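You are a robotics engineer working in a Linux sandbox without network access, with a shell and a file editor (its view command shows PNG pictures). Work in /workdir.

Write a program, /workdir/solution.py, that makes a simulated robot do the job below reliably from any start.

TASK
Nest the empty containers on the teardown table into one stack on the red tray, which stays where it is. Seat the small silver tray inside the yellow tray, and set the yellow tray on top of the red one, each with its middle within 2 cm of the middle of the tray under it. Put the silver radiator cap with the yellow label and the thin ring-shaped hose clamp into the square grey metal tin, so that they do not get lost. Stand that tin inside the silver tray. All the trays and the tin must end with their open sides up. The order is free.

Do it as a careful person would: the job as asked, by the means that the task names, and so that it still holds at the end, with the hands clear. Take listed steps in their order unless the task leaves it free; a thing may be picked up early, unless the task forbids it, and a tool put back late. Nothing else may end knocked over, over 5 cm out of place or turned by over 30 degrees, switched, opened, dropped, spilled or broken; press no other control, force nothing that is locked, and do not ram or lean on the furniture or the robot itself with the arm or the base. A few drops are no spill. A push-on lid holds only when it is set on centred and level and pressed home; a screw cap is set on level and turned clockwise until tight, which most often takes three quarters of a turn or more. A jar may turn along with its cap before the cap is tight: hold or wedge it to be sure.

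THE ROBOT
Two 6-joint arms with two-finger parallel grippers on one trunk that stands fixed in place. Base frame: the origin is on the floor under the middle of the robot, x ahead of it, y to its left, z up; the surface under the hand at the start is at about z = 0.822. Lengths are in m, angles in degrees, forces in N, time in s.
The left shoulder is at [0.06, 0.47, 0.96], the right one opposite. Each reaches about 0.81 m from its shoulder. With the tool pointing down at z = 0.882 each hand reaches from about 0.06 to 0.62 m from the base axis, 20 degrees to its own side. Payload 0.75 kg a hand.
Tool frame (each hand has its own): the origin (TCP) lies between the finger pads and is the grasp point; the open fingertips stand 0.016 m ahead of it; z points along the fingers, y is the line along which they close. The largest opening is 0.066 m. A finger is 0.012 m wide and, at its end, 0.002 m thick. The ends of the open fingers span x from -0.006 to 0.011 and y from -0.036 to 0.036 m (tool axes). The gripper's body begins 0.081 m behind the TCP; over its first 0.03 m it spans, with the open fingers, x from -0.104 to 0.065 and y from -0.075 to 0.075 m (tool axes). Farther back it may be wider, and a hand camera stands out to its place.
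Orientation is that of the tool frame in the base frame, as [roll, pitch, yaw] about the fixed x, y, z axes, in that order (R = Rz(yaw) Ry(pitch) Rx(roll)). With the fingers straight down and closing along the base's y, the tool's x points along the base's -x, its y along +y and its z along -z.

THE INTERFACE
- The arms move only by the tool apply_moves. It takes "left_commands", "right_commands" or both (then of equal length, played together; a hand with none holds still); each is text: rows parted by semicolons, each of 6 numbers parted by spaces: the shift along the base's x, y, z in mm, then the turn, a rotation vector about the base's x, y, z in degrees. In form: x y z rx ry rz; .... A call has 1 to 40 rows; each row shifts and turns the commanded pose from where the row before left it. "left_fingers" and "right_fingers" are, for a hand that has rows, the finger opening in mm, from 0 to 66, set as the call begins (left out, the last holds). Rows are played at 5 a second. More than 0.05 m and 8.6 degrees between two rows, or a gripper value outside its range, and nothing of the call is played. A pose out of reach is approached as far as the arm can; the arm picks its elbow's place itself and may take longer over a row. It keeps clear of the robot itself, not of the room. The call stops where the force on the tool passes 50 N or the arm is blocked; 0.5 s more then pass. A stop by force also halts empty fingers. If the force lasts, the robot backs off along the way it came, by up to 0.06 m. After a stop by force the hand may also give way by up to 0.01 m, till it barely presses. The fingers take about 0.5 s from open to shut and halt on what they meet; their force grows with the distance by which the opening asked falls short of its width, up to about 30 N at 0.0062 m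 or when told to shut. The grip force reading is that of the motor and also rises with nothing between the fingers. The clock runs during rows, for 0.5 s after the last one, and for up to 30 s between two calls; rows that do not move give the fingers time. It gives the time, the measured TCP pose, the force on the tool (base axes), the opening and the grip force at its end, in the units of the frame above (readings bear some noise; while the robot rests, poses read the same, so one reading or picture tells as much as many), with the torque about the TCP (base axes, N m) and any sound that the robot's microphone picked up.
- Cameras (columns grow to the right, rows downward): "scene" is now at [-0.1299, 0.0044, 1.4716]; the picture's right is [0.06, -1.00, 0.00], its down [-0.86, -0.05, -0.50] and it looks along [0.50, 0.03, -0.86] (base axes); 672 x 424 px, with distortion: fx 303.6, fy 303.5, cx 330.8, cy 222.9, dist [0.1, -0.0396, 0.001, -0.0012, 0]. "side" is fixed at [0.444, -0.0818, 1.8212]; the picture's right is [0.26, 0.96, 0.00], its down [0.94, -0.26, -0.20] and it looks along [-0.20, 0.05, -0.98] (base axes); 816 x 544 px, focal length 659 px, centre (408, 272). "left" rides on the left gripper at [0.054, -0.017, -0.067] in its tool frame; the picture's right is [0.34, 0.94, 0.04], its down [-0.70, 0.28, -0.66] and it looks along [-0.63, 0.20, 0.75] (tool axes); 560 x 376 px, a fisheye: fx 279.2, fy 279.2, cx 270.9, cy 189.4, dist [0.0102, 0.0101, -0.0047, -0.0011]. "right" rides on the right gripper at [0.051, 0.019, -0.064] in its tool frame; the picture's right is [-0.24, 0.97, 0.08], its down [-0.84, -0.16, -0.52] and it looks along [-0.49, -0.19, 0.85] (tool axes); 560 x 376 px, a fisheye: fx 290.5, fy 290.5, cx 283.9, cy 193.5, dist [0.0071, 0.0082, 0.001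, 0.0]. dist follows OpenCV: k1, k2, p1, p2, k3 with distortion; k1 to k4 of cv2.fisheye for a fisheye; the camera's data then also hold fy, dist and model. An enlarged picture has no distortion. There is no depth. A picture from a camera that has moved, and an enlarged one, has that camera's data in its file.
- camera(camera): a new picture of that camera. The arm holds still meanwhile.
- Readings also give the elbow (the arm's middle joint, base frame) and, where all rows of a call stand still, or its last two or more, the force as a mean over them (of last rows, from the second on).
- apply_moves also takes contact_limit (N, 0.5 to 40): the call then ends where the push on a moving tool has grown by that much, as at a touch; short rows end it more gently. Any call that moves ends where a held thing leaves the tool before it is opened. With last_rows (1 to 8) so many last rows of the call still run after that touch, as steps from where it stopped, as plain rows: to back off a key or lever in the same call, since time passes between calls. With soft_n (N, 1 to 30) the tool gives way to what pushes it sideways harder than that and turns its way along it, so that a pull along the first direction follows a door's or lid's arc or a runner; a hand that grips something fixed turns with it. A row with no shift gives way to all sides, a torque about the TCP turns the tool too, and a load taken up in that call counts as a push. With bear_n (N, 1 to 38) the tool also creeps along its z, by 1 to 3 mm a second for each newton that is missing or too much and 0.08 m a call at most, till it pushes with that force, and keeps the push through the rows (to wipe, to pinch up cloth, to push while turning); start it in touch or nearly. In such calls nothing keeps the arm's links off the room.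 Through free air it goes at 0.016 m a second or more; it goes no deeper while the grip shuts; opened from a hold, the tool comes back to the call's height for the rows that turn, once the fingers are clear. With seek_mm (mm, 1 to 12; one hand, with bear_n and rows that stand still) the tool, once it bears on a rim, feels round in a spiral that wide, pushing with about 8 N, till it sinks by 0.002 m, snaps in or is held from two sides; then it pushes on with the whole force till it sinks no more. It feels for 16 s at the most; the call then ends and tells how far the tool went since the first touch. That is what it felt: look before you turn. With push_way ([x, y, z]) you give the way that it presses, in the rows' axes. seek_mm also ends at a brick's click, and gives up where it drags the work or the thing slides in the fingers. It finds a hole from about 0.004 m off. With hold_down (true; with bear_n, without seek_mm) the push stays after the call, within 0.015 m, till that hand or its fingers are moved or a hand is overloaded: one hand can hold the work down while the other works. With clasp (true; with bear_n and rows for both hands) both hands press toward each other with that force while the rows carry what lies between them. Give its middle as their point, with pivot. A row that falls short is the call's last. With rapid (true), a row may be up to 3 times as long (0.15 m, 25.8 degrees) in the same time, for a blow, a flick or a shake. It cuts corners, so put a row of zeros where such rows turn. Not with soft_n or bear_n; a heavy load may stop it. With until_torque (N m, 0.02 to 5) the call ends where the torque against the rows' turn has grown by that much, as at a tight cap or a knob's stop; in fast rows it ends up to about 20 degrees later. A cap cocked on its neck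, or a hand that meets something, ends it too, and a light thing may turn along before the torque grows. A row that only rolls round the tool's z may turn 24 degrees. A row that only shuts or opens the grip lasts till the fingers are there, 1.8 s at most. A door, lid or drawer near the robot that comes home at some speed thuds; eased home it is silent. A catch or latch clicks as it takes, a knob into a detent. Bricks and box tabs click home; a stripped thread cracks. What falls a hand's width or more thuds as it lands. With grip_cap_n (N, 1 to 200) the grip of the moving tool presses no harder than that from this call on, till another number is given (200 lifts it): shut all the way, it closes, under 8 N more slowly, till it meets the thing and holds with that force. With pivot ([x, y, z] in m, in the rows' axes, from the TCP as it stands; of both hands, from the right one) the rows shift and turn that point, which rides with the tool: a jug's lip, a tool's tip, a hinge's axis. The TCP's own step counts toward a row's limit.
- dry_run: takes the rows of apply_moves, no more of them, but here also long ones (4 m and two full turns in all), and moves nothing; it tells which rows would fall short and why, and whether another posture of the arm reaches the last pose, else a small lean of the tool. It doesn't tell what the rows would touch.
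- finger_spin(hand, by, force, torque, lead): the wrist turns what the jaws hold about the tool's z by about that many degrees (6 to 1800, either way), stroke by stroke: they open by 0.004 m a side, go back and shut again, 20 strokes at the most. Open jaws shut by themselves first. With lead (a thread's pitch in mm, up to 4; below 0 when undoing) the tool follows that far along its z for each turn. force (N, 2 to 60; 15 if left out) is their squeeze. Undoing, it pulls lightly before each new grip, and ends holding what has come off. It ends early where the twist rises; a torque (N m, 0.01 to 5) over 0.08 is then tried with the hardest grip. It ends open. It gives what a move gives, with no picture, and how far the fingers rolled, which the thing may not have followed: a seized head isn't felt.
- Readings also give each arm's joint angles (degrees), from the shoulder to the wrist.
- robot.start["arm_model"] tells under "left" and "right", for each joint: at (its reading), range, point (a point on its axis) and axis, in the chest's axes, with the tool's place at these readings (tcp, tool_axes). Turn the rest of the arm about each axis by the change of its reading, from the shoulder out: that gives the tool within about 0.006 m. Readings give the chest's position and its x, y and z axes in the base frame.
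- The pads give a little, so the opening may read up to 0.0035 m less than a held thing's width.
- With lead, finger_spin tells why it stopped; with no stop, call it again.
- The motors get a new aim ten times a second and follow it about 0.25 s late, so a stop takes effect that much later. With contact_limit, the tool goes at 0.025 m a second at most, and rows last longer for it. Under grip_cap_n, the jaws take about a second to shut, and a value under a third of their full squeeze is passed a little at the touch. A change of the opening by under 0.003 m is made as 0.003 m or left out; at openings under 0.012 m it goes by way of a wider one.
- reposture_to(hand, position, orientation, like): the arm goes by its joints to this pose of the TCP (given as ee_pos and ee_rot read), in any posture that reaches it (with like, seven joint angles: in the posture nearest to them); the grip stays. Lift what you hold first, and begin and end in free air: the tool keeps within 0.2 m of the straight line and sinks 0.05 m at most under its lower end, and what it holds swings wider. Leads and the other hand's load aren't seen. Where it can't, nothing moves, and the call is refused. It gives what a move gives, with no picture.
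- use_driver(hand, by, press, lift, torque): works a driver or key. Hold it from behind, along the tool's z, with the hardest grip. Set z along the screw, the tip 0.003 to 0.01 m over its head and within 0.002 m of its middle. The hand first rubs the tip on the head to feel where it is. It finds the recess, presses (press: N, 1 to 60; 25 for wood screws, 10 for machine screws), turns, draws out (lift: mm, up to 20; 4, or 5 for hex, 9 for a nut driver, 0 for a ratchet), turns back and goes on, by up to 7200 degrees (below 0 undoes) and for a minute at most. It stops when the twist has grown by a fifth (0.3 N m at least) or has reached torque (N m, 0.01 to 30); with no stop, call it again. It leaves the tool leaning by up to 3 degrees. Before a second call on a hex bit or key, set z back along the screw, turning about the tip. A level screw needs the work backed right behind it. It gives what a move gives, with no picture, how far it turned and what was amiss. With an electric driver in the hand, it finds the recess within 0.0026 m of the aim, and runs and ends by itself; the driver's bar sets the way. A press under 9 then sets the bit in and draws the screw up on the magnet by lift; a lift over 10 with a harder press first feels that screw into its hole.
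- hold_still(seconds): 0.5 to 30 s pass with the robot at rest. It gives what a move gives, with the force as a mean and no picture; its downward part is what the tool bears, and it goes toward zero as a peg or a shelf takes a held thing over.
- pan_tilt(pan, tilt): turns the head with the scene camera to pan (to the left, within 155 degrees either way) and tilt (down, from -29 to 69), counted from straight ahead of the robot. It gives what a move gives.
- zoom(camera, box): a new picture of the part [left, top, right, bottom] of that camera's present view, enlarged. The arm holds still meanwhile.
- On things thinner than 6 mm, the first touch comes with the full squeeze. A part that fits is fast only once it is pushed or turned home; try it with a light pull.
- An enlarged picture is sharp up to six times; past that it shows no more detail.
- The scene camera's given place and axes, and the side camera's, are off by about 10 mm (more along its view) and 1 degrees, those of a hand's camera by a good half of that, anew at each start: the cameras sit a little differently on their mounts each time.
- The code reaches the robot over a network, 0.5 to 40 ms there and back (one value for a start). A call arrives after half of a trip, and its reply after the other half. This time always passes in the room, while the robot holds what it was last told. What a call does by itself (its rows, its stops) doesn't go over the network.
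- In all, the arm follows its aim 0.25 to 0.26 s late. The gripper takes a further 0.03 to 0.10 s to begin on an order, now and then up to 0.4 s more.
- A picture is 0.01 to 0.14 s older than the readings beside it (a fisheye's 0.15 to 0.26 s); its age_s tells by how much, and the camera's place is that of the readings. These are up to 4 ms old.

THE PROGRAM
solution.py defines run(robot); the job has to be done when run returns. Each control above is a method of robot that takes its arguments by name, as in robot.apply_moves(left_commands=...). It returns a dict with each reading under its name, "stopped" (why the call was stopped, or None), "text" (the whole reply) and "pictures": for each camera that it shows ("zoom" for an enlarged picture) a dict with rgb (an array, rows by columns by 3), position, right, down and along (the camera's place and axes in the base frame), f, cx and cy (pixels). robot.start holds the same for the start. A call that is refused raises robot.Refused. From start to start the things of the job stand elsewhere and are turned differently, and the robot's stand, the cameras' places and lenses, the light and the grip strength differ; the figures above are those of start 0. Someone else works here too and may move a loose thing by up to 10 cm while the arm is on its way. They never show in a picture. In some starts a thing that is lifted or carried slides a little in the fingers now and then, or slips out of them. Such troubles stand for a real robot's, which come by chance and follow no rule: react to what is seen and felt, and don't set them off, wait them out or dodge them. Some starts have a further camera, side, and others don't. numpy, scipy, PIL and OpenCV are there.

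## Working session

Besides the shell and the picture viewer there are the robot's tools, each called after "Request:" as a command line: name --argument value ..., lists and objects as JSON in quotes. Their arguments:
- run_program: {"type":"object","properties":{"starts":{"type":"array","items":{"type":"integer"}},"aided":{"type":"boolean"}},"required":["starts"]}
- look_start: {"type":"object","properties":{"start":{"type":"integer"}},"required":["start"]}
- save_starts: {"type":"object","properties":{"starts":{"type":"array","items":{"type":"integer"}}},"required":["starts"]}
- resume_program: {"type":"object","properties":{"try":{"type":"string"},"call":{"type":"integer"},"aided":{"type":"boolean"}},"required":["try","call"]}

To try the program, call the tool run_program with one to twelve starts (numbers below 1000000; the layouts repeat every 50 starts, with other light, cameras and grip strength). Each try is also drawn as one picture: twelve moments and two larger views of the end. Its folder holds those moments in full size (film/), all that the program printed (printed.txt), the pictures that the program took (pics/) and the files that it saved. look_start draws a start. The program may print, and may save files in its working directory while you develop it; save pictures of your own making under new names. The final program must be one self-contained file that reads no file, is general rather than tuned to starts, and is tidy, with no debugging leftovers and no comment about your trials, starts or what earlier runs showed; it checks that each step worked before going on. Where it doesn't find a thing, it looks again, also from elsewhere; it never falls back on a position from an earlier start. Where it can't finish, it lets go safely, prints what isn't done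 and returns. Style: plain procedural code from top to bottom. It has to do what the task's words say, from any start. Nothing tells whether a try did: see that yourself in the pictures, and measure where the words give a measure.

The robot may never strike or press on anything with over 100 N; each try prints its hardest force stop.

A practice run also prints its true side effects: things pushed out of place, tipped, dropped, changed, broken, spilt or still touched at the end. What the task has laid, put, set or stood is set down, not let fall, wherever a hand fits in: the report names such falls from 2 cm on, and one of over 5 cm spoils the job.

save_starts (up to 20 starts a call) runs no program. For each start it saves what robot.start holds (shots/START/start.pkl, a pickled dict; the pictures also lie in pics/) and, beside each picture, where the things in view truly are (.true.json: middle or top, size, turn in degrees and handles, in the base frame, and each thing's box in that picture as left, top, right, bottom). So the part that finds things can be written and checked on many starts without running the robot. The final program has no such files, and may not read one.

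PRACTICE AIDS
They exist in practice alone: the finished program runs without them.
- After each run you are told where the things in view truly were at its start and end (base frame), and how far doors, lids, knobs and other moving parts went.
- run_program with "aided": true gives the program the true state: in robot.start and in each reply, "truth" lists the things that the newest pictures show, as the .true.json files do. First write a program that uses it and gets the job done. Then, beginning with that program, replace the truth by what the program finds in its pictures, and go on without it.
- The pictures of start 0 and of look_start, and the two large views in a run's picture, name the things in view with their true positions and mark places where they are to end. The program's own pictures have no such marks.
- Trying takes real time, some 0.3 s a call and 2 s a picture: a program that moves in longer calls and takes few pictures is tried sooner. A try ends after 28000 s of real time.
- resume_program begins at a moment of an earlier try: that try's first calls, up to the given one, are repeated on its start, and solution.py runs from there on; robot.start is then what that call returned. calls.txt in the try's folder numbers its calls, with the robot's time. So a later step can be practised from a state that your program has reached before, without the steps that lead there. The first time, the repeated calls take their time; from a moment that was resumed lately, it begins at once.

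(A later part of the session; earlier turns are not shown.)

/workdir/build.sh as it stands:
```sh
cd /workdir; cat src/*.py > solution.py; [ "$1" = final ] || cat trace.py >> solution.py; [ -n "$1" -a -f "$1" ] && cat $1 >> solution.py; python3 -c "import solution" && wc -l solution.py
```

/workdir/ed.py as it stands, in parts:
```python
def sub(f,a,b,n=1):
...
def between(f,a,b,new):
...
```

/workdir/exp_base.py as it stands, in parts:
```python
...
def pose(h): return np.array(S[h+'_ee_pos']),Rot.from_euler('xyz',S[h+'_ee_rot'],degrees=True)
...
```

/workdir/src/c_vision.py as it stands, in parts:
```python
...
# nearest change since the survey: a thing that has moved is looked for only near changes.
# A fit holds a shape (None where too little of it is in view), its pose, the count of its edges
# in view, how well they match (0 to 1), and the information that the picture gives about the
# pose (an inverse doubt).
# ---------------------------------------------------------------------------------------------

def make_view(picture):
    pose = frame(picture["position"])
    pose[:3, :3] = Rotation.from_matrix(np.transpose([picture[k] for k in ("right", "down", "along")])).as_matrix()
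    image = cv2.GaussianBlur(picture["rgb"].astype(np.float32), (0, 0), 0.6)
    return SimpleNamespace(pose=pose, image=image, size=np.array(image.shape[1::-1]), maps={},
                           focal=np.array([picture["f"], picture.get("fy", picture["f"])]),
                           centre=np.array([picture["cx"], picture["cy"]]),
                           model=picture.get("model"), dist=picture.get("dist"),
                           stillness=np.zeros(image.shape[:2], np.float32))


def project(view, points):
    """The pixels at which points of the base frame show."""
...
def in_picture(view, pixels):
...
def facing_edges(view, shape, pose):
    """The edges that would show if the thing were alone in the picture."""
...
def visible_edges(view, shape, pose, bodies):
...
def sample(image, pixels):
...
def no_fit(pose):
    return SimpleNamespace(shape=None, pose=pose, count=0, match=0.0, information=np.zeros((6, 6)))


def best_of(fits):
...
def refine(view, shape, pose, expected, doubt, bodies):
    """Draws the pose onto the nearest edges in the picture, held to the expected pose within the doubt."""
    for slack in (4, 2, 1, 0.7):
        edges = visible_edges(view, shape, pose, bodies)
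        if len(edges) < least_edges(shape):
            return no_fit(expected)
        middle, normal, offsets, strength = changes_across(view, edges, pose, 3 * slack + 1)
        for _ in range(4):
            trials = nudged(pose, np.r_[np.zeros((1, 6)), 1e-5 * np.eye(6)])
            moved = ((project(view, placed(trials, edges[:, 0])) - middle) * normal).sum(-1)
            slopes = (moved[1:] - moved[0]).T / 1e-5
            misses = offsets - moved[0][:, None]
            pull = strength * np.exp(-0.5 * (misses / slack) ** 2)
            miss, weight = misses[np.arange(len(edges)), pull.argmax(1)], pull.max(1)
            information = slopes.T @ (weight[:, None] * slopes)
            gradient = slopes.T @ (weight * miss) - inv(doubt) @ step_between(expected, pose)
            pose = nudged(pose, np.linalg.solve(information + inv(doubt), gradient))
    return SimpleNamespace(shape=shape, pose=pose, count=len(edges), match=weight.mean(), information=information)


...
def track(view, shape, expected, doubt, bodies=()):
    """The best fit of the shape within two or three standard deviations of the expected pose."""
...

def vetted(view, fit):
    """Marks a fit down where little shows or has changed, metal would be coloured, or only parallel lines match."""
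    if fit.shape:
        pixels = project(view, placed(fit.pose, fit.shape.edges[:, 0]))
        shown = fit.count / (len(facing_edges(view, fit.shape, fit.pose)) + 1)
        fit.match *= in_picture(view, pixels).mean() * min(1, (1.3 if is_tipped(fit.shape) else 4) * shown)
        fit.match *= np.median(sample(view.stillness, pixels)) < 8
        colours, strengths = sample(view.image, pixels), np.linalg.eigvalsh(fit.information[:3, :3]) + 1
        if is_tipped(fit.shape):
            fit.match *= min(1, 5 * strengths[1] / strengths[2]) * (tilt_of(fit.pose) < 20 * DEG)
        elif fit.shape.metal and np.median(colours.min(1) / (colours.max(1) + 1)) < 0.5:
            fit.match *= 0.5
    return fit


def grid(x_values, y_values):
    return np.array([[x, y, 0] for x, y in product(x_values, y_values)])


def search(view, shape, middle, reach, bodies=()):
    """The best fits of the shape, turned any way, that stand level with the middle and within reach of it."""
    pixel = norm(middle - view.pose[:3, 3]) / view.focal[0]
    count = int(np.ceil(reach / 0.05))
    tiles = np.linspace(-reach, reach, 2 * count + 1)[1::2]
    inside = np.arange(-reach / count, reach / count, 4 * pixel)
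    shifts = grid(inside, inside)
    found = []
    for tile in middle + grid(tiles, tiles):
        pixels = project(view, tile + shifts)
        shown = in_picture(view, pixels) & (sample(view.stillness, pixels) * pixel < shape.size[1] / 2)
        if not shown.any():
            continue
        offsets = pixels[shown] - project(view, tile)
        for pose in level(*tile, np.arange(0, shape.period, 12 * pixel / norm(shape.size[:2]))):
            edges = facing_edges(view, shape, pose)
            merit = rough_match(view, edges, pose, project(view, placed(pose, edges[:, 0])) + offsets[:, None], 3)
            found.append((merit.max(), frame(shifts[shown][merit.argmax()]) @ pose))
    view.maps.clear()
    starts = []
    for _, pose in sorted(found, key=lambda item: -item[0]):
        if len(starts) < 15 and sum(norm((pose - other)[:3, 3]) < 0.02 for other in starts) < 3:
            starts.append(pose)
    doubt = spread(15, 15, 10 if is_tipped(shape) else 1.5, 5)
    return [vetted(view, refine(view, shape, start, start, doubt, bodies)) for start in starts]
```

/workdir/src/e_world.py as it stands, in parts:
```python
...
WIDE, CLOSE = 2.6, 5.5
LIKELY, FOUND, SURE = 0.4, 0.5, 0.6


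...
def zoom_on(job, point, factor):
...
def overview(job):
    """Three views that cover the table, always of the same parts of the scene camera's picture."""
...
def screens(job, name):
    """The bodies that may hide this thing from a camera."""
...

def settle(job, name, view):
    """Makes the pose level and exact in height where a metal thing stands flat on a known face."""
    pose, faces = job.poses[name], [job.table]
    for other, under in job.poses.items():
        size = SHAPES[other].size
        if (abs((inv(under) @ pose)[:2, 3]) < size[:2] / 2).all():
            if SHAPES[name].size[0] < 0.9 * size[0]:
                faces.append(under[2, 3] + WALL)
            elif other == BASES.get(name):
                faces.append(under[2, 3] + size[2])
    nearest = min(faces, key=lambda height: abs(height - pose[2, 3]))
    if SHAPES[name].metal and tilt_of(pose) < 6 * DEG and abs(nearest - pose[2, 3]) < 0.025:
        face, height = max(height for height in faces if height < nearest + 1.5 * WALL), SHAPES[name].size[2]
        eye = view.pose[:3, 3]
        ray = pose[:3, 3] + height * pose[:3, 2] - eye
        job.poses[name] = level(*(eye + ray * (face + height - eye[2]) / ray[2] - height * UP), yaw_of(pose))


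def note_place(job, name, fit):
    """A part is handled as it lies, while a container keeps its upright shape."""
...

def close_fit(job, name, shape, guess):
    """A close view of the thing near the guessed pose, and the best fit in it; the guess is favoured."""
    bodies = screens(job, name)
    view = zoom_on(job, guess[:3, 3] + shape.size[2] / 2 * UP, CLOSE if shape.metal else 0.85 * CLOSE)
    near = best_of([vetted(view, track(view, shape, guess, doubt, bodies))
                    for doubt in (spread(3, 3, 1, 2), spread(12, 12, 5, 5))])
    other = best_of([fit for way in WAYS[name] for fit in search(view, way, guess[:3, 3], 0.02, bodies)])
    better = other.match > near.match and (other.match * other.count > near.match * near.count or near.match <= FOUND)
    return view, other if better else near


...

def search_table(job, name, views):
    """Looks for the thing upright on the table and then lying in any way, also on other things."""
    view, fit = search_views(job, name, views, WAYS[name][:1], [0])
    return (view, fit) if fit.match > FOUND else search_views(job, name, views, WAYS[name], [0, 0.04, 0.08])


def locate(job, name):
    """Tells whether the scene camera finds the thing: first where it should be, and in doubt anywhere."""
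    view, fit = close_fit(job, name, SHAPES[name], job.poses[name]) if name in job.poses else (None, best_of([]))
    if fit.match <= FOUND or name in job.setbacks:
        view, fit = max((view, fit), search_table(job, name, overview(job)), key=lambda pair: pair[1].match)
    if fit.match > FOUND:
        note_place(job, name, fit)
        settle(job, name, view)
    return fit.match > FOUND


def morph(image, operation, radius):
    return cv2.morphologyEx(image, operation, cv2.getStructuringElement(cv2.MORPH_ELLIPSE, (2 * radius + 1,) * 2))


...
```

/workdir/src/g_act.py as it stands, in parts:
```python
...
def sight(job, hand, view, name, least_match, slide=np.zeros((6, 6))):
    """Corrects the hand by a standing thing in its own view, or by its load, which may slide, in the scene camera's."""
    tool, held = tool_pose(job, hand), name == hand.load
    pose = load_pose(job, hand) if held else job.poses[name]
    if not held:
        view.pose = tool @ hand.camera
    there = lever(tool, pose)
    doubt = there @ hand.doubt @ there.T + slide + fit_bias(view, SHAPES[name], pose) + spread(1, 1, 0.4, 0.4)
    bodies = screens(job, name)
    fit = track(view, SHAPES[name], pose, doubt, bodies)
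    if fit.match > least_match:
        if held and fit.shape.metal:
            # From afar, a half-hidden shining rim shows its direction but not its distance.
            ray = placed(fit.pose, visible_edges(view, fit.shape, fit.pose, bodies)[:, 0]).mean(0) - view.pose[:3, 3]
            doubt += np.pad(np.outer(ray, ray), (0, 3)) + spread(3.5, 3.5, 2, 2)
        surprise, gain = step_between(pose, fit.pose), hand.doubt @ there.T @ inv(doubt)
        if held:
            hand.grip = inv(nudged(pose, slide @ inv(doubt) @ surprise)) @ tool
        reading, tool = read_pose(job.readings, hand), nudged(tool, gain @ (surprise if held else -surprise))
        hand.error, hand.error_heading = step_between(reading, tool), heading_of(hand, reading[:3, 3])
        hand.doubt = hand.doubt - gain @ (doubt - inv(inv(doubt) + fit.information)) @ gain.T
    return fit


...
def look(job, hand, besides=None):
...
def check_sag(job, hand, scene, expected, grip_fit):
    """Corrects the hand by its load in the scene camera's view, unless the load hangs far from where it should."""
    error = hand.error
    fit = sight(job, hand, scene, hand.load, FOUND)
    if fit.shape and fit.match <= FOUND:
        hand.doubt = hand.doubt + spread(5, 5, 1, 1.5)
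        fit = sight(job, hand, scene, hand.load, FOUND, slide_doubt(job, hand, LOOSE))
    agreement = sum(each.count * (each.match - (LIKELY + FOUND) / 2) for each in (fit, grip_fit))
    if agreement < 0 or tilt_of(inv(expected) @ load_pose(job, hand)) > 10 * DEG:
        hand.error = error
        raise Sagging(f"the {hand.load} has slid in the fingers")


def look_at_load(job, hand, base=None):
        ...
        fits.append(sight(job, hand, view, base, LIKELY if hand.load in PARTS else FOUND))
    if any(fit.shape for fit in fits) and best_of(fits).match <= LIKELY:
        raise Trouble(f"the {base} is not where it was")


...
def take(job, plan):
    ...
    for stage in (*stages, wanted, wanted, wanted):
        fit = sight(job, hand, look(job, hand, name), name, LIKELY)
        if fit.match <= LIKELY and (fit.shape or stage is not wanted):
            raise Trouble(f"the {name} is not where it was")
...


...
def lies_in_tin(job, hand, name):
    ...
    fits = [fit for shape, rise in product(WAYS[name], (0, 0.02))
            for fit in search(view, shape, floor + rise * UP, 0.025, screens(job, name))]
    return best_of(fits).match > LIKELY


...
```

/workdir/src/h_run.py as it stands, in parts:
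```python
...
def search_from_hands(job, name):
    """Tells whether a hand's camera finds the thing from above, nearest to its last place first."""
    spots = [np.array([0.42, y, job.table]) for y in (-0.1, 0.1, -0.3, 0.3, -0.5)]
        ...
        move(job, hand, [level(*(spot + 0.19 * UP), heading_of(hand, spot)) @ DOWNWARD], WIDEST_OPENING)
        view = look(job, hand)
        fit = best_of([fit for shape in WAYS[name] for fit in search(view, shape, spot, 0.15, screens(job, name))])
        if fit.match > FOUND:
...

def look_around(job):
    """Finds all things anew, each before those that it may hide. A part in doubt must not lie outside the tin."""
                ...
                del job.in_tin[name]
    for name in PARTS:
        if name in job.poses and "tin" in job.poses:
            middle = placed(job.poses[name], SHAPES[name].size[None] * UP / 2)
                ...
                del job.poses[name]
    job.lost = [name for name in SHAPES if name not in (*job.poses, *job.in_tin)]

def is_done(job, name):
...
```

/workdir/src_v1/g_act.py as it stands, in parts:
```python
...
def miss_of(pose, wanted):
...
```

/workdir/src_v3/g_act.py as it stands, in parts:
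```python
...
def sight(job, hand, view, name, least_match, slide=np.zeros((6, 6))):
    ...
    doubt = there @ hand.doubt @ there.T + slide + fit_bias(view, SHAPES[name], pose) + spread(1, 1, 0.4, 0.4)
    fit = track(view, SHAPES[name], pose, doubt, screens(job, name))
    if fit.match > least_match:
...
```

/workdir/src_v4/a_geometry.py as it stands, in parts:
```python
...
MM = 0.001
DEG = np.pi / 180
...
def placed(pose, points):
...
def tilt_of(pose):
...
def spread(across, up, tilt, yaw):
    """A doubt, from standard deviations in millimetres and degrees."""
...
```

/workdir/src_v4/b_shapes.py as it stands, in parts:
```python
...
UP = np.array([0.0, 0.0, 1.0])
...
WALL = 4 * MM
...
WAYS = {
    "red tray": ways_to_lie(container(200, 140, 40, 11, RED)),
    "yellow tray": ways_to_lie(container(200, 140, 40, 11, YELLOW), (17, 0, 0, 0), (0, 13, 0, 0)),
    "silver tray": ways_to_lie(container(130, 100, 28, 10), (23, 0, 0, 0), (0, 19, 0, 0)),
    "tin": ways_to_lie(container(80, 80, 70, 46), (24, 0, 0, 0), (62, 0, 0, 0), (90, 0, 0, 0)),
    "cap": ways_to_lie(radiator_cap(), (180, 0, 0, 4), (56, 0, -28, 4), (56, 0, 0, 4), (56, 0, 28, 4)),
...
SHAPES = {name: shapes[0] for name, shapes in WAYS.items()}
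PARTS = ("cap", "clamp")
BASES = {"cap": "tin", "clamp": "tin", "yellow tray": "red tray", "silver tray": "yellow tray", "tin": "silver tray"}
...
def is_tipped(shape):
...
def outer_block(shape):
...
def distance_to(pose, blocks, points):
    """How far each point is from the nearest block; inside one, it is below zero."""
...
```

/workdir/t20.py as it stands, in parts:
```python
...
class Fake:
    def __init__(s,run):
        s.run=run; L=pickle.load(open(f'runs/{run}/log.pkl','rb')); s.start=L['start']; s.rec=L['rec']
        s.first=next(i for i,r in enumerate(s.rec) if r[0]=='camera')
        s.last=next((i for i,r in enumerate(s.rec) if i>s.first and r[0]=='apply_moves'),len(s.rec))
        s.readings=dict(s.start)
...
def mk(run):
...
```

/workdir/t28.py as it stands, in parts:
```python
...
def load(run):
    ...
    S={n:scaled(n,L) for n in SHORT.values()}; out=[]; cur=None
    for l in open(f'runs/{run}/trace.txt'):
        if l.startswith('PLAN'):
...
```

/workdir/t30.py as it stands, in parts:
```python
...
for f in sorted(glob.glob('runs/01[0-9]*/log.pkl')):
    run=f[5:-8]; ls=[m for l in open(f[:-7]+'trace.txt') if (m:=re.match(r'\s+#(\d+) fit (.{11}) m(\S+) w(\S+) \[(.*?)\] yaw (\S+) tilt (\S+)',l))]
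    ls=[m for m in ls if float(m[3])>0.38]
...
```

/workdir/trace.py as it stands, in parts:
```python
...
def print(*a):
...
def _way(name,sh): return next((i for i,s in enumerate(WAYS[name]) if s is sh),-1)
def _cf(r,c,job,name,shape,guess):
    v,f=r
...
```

View /workdir/v/a.png

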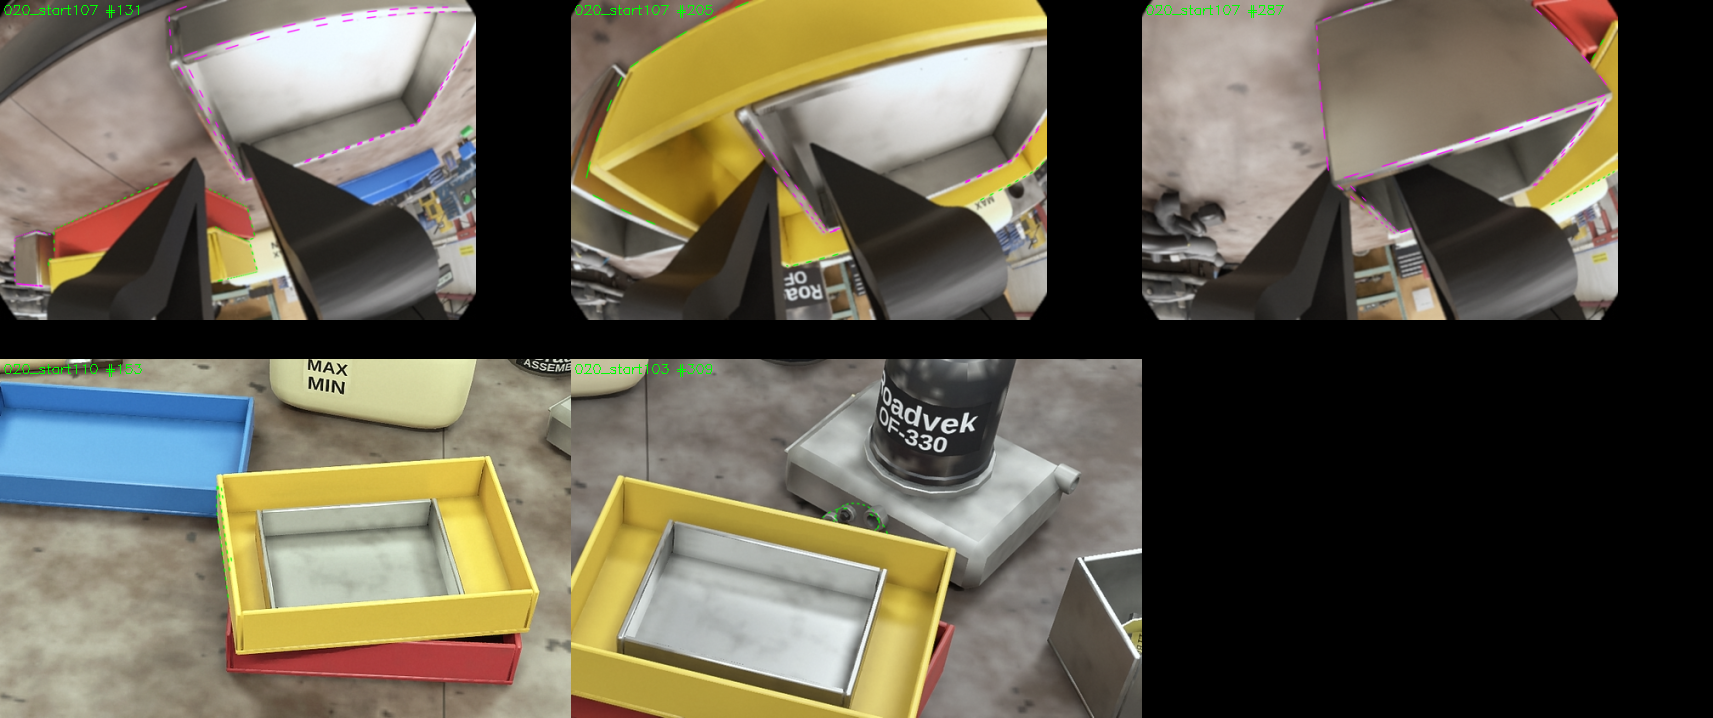

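```bash
cd /workdir && python3 - <<'E'
from ed import *
sub('c_vision.py','''# A fit holds a shape (None where too little of it is in view), its pose, the count of its edges
# in view, how well they match (0 to 1), and the information that the picture gives about the
# pose (an inverse doubt).''','''# A fit holds a shape (None where too little of it is in view), its pose, the points of its edges
# in view, how well they match (0 to 1), and the information that the picture gives about the
# pose (an inverse doubt).''')
sub('c_vision.py',"def make_view(picture):","FAINT, LIKELY, FOUND, SURE = 0.3, 0.4, 0.5, 0.6\nPARTLY, MOSTLY = 0.25, 0.75\n\n\ndef make_view(picture):")
sub('e_world.py',"LIKELY, FOUND, SURE = 0.4, 0.5, 0.6\n","")
sub('c_vision.py',"pose=pose, count=0, match","pose=pose, points=[], match")
sub('c_vision.py',"    return SimpleNamespace(shape=shape, pose=pose, count=len(edges), match=weight.mean(), information=information)",
"    points = placed(pose, edges[:, 0])\n    return SimpleNamespace(shape=shape, pose=pose, points=points, match=weight.mean(), information=information)")
between('c_vision.py','def vetted(view, fit):','def grid(','''def vetted(view, fit, share):
    """Marks a fit down where under this share shows, nothing changed, metal is coloured or only parallels match."""
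    if fit.shape:
        pixels = project(view, fit.points)
        fit.match *= in_picture(view, project(view, placed(fit.pose, fit.shape.edges[:, 0]))).mean()
        fit.match *= min(1, len(pixels) / (share * len(facing_edges(view, fit.shape, fit.pose)) + 1))
        fit.match *= np.median(sample(view.stillness, pixels)) < 4
        colours, strengths = sample(view.image, pixels), np.linalg.eigvalsh(fit.information[:3, :3]) + 1
        if is_tipped(fit.shape):
            fit.match *= min(1, 5 * strengths[1] / strengths[2]) * (tilt_of(fit.pose) < 20 * DEG)
        elif fit.shape.metal and np.median(colours.min(1) / (colours.max(1) + 1)) < 0.5:
            fit.match *= 0.5
    return fit


''')
sub('c_vision.py',"def search(view, shape, middle, reach, bodies=()):","def search(view, shape, middle, reach, bodies, share):")
sub('c_vision.py',"refine(view, shape, start, start, doubt, bodies)) for","refine(view, shape, start, start, doubt, bodies), share) for")
between('e_world.py','def close_fit(','def search_table(','''def close_fit(job, name, shape, guess, share):
    """A close view of the thing near the guessed pose, and the best fit in it; the guess is favoured."""
    bodies = screens(job, name)
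    view = zoom_on(job, guess[:3, 3] + shape.size[2] / 2 * UP, CLOSE if shape.metal else 0.85 * CLOSE)
    near = best_of([vetted(view, track(view, shape, guess, doubt, bodies), share)
                    for doubt in (spread(3, 3, 1, 2), spread(12, 12, 5, 5))])
    other = best_of([fit for way in WAYS[name] for fit in search(view, way, guess[:3, 3], 0.02, bodies, share)])
    fuller = other.match * len(other.points) > near.match * len(near.points)
    return view, other if other.match > near.match and (fuller or near.match <= FOUND) else near


def search_views(job, name, views, shapes, rises):
    """The best fit of these shapes at these heights over the table, each good guess checked in a close view."""
    bodies = screens(job, name)
    guesses = [fit for view, shape, rise in product(views, shapes, rises)
               for fit in search(view, shape, np.array([0.45, 0, job.table + rise]), 0.7, bodies, MOSTLY) if fit.match]
    checked = [(None, best_of([]))]
    while guesses and len(checked) < 6 and checked[-1][1].match < SURE:
        guess = best_of(guesses)
        checked.append(close_fit(job, name, guess.shape, guess.pose, MOSTLY))
        guesses = [other for other in guesses if miss_of(other.pose, guess.pose) > 0.03]
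    return max(checked, key=lambda pair: pair[1].match)


''')
sub('e_world.py',"    view, fit = close_fit(job, name, SHAPES[name], job.poses[name]) if name in job.poses else (None, best_of([]))\n",
"    view, fit = None, best_of([])\n    if name in job.poses:\n        view, fit = close_fit(job, name, SHAPES[name], job.poses[name], PARTLY)\n")
sub('e_world.py','''def settle(job, name, view):''','''def is_in_tin(job, name):
    if name not in PARTS or name not in job.poses or "tin" not in job.poses:
        return False
    middle = placed(job.poses[name], SHAPES[name].size[None] * UP / 2)
    return distance_to(job.poses["tin"], outer_block(SHAPES["tin"]), middle)[0] < WALL


def settle(job, name, view):''')
sub('e_world.py',"    if SHAPES[name].metal and tilt_of(pose) < 6 * DEG and abs(nearest - pose[2, 3]) < 0.025:\n","    flat = tilt_of(pose) < 6 * DEG and abs(nearest - pose[2, 3]) < 0.025\n    if flat and SHAPES[name].metal and not is_in_tin(job, name):\n")
between('h_run.py','''    for name in PARTS:
        if name in job.poses and "tin"''','    job.lost = [name','''        if is_in_tin(job, name):
            job.in_tin[name] = True
            del job.poses[name]
''')
sub('h_run.py',"search(view, shape, spot, 0.15, screens(job, name))])","search(view, shape, spot, 0.15, bodies, MOSTLY)])")
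sub('h_run.py',"        view = look(job, hand)\n","        view, bodies = look(job, hand), screens(job, name)\n")
sub('h_run.py','"""Tells whether a hand\'s camera finds the thing from above, nearest to its last place first."""','"""Looks for the thing from above with the hands\' cameras, at its last place first."""')
sub('g_act.py',"0.025, screens(job, name))]","0.025, screens(job, name), PARTLY)]")
sub('g_act.py','''    bodies = screens(job, name)
    fit = track(view, SHAPES[name], pose, doubt, bodies)''','''    fit = track(view, SHAPES[name], pose, doubt, screens(job, name))''')
sub('g_act.py',"placed(fit.pose, visible_edges(view, fit.shape, fit.pose, bodies)[:, 0]).mean(0)","fit.points.mean(0)")
sub('g_act.py',"each.count *","len(each.points) *")
sub('g_act.py','''look(job, hand, name), name, LIKELY)
        if fit.match <= LIKELY and''','''look(job, hand, name), name, FAINT)
        if fit.match <= FAINT and''')
sub('g_act.py',"and best_of(fits).match <= LIKELY:","and best_of(fits).match <= FAINT:")
sub('/workdir/trace.py',"r.count","len(r.points)")
sub('/workdir/trace.py',"def _cf(r,c,job,name,shape,guess):","def _cf(r,c,job,name,shape,guess,share):")
E
cat > t31.py <<'E'
# offline look_around after the k-th trouble of a run
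from t20 import *
import re,dev
run,pat,name=sys.argv[1:4]; t=open(f'runs/{run}/trace.txt').read(); n0=int(re.search(r'#(\d+) fit',t[re.search(pat,t).end():])[1])
job=mk(run); r=job.robot; L=pickle.load(open(f'runs/{run}/log.pkl','rb'))
while r.rec[n0-2][0]=='zoom': n0-=1
r.first=n0-1; r.last=next((i for i,x in enumerate(r.rec) if i>r.first and x[0]=='apply_moves'),len(r.rec))
job.poses=dict(L['views'][n0]['poses']); job.in_tin={p:name!='tin' for p in PARTS if p not in job.poses}; job.setbacks=[name]
cf=dev.close_fit; print('\n==',run,n0)
def f(job,name,shape,guess,share):
    v,x=cf(job,name,shape,guess,share); print(name[:3],'%.2f'%x.match,'w%d'%([s is x.shape for s in WAYS[name]].index(True) if x.shape else -1),*((x.pose[:3,3]/MM).astype(int) if x.match>0.45 else ()),end='; '); return v,x
dev.close_fit=f; dev.search_from_hands=lambda job,name: print('HANDS',name)
look_around(job); print('\n',job.in_tin,[n for n in BASES if is_done(job,n)])
E
export OMP_NUM_THREADS=1; (python3 t31.py 020_start103 fingertips tin; python3 t31.py 020_start110 "TEST drop" "silver tray"; python3 t31.py 020_start101 "TEST drop tin" tin;  python3 t31.py 019_start109 "not between" tin) > a.txt 2>&1 & (python3 t31.py 018_start74 "not where" clamp; python3 t31.py 018_start59 "not where" cap; python3 t31.py 015_start12 "left the tool" cap;  python3 t31.py 013_start23 "not between" tin; python3 t31.py 017_start63 "not where" clamp; python3 t31.py 020_start118 "left the tool" "yellow tray") > b.txt 2>&1; wait; cat a.txt b.txt
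```

```text
== 020_start103 271
tin 0.64 w0 478 -325 818; tin 0.64 w0 478 -325 818; sil 0.69 w0 464 -89 865; yel 0.88 w0 465 -89 860; red 0.87 w0 467 -88 818; cla 0.13 w0; cla 0.29 w0; cla 0.24 w0; cla 0.25 w0; cla 0.20 w0; cla 0.32 w0; cap 0.16 w3; cap 0.26 w3; cap 0.25 w3; cap 0.30 w2; cap 0.10 w2; cap 0.26 w2; cap 0.27 w1; cap 0.27 w2; 
 {'cap': True, 'clamp': True} ['cap', 'clamp', 'yellow tray', 'silver tray']

== 020_start110 148
tin 0.71 w0 410 -369 838; sil 0.27 w0; sil 0.36 w1; sil 0.36 w2; sil 0.51 w1 471 -54 895; sil 0.44 w1; sil 0.51 w1 401 -57 954; sil 0.60 w0 480 -82 882; yel 0.85 w2 494 -100 858; red 0.90 w0 498 -96 838; 
 {'cap': True, 'clamp': True} ['cap', 'clamp', 'yellow tray']

== 020_start101 283
tin 0.62 w0 508 -103 869; tin 0.63 w0 509 -103 868; sil 0.69 w0 511 -104 864; yel 0.80 w0 510 -103 860; red 0.84 w0 510 -103 819; cla 0.28 w0; cla 0.13 w0; cla 0.78 w0 522 -119 894; cap 0.30 w2; cap 0.31 w3; cap 0.42 w1; cap 0.29 w3; cap 0.36 w2; cap 0.29 w3; 
 {'cap': True, 'clamp': True} ['cap', 'clamp', 'yellow tray', 'silver tray', 'tin']

== 019_start109 227
tin 0.44 w0; tin 0.41 w2; tin 0.66 w1 517 18 848; sil 0.76 w0 495 23 854; yel 0.87 w0 494 20 851; red 0.88 w0 495 18 811; cla 0.29 w0; cla 0.31 w0; cla 0.28 w0; cla 0.12 w0; cla 0.26 w0; cap 0.37 w4; cap 0.37 w3; cap 0.35 w4; cap 0.35 w1; cap 0.33 w1; cap 0.32 w4; 
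 {'cap': True, 'clamp': True} ['cap', 'clamp', 'yellow tray', 'silver tray']

== 018_start74 51
tin 0.72 w0 436 -372 818; sil 0.77 w0 308 20 819; yel 0.88 w1 445 181 801; red 0.87 w0 476 -186 819; cla 0.12 w0; cla 0.80 w0 351 -275 819; 
 {'cap': True} ['cap']

== 018_start59 23
tin 0.69 w0 495 -285 818; sil 0.71 w0 372 241 817; yel 0.86 w0 504 291 817; red 0.85 w0 516 8 817; cla 0.82 w0 371 50 816; cap 0.12 w0; cap 0.76 w0 416 -78 815; 
 {} []

== 015_start12 32
tin 0.65 w0 492 -346 828; sil 0.72 w0 369 196 827; yel 0.42 w0; HANDS yellow tray
red 0.34 w0; HANDS red tray
cla 0.80 w0 356 0 826; cap 0.20 w0; cap 0.05 w0; cap 0.06 w0; cap 0.14 w2; cap 0.27 w3; cap 0.25 w2; cap 0.27 w2; cap 0.24 w2; cap 0.26 w3; HANDS cap

 {} []

== 013_start23 253
tin 0.25 w2; tin 0.52 w3 579 -198 820; tin 0.43 w0; tin 0.39 w2; tin 0.37 w3; tin 0.26 w2; sil 0.68 w0 514 -40 869; yel 0.76 w0 513 -38 868; red 0.86 w0 517 -37 826; cla 0.64 w0 634 -447 828; cap 0.39 w2; cap 0.19 w3; cap 0.37 w4; cap 0.39 w4; cap 0.40 w4; cap 0.24 w4; cap 0.33 w3; 
 {'cap': True} ['cap', 'yellow tray', 'silver tray']

== 017_start63 54
tin 0.66 w0 524 -370 822; sil 0.74 w0 353 207 821; yel 0.89 w0 502 181 821; red 0.87 w0 519 -69 821; cla 0.78 w0 374 -37 821; cla 0.78 w0 373 -37 822; 
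 {'cap': True} ['cap']

== 020_start118 160
tin 0.61 w0 508 -255 823; sil 0.76 w0 326 176 824; yel 0.84 w0 440 -46 866; yel 0.84 w2 439 -56 846; red 0.86 w0 441 -44 823; 
 {'cap': True, 'clamp': True} ['cap', 'clamp', 'yellow tray']
```

```bash
cd /workdir && python3 - <<'E'
from ed import *
sub('c_vision.py',"PARTLY, MOSTLY = 0.25, 0.75","PARTLY, MOSTLY = 0.25, 0.7")
between('e_world.py','def search_views(','def morph(','''def best_sighting(sightings):
    """The best of these pairs of a view and a fit."""
    return max(sightings, key=lambda pair: pair[1].match, default=(None, best_of([])))


def search_table(job, name, views):
    """Looks for the thing upright on the table, then in any way and on other things; checks each guess up close."""
    bodies, checked = screens(job, name), []
    for shapes, rises in ((WAYS[name][:1], [0]), (WAYS[name], [0, 0.04, 0.08])):
        guesses = [fit for view, shape, rise in product(views, shapes, rises)
                   for fit in search(view, shape, np.array([0.45, 0, job.table + rise]), 0.7, bodies, MOSTLY)]
        for _ in range(5):
            guess = best_of(guesses)
            if not guess.match:
                break
            checked.append(close_fit(job, name, guess.shape, guess.pose, MOSTLY))
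            if checked[-1][1].match > SURE:
                return checked[-1]
            guesses = [other for other in guesses if miss_of(other.pose, guess.pose) > 0.03]
    return best_sighting(checked)


def locate(job, name):
    """Tells whether the scene camera finds the thing: first where it should be, and in doubt anywhere."""
    sightings = [close_fit(job, name, SHAPES[name], job.poses[name], PARTLY)] if name in job.poses else []
    if best_sighting(sightings)[1].match <= (SURE if name in job.setbacks else FOUND):
        sightings.append(search_table(job, name, overview(job)))
    view, fit = best_sighting(sightings)
    if fit.match > FOUND:
        note_place(job, name, fit)
        settle(job, name, view)
    return fit.match > FOUND


''')
E
grep -n "setbacks" src/*.py; grep -B3 -A12 "is not where" runs/013_start26/trace.txt | sed 's/ err .*//; s/  */ /g' | cut -c1-130 | grep -E "fit yel|not where"; grep -B22  "is not where" runs/013_start26/trace.txt | sed 's/ err .*//; s/  */ /g' | cut -c1-130 | grep -E "fit yel|^[a-z]"
```

```text
src/d_arm.py:120:    hand.doubt = (1 - strangeness) * hand.doubt + strangeness * spread(8, 8, 1.5, 2) * (1 + min(len(job.setbacks), 2))
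src/e_world.py:118:    if best_sighting(sightings)[1].match <= (SURE if name in job.setbacks else FOUND):
src/g_act.py:291:        job.setbacks = []
src/g_act.py:295:        job.setbacks.append(name)
src/h_run.py:83:                          poses={}, in_tin={}, lost=[], fallen=set(), relays=[], setbacks=[],
the yellow tray is not where it was
 #97 fit yellow tray m0.88 w2 [456.5 283.3 789.3] yaw 95.0 tilt 13.2 from guess [ 38.9 20.0 -64.5 12.7 -5.3 -1.9]
stopped in row 11 (left hand): the held thing left the tool; the commanded pose is now the measured one
 #90 fit yellow tray m0.62 w0 [417.6 263.2 853.9] yaw 96.0 tilt 7.7 from guess [-38.3 -8.5 -42.1 0.4 6.2 2.1]
the yellow tray is not where it was
```

```bash
cd /workdir && python3 - <<'E'
from ed import *
sub('e_world.py',"match <= (SURE if name in job.setbacks else FOUND):","match <= FOUND or name in job.setbacks:")
E
sh build.sh; export OMP_NUM_THREADS=1; (for s in 0 1 3 6 8 10 12 14; do python3 t20.py $s; done) > a.txt 2>&1 & (for s in 16 19 22 23 25 27 28 29; do python3 t20.py $s; done) > b.txt 2>&1; wait; cat a.txt b.txt | tr '\n' ';'
```

```text
1473 solution.py
009_start0 6 50s;011_start1 6 49s;011_start3 6 49s;014_start6 6 48s;014_start8 6 42s;014_start10 6 48s;014_start12 6 49s;009_start14 6 49s;012_start16 6 51s;011_start19 6 49s;012_start22 6 49s;013_start23 6 49s;014_start25 6 161s;014_start27 6 48s;014_start28 6 50s;014_start29 6 56s;
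```

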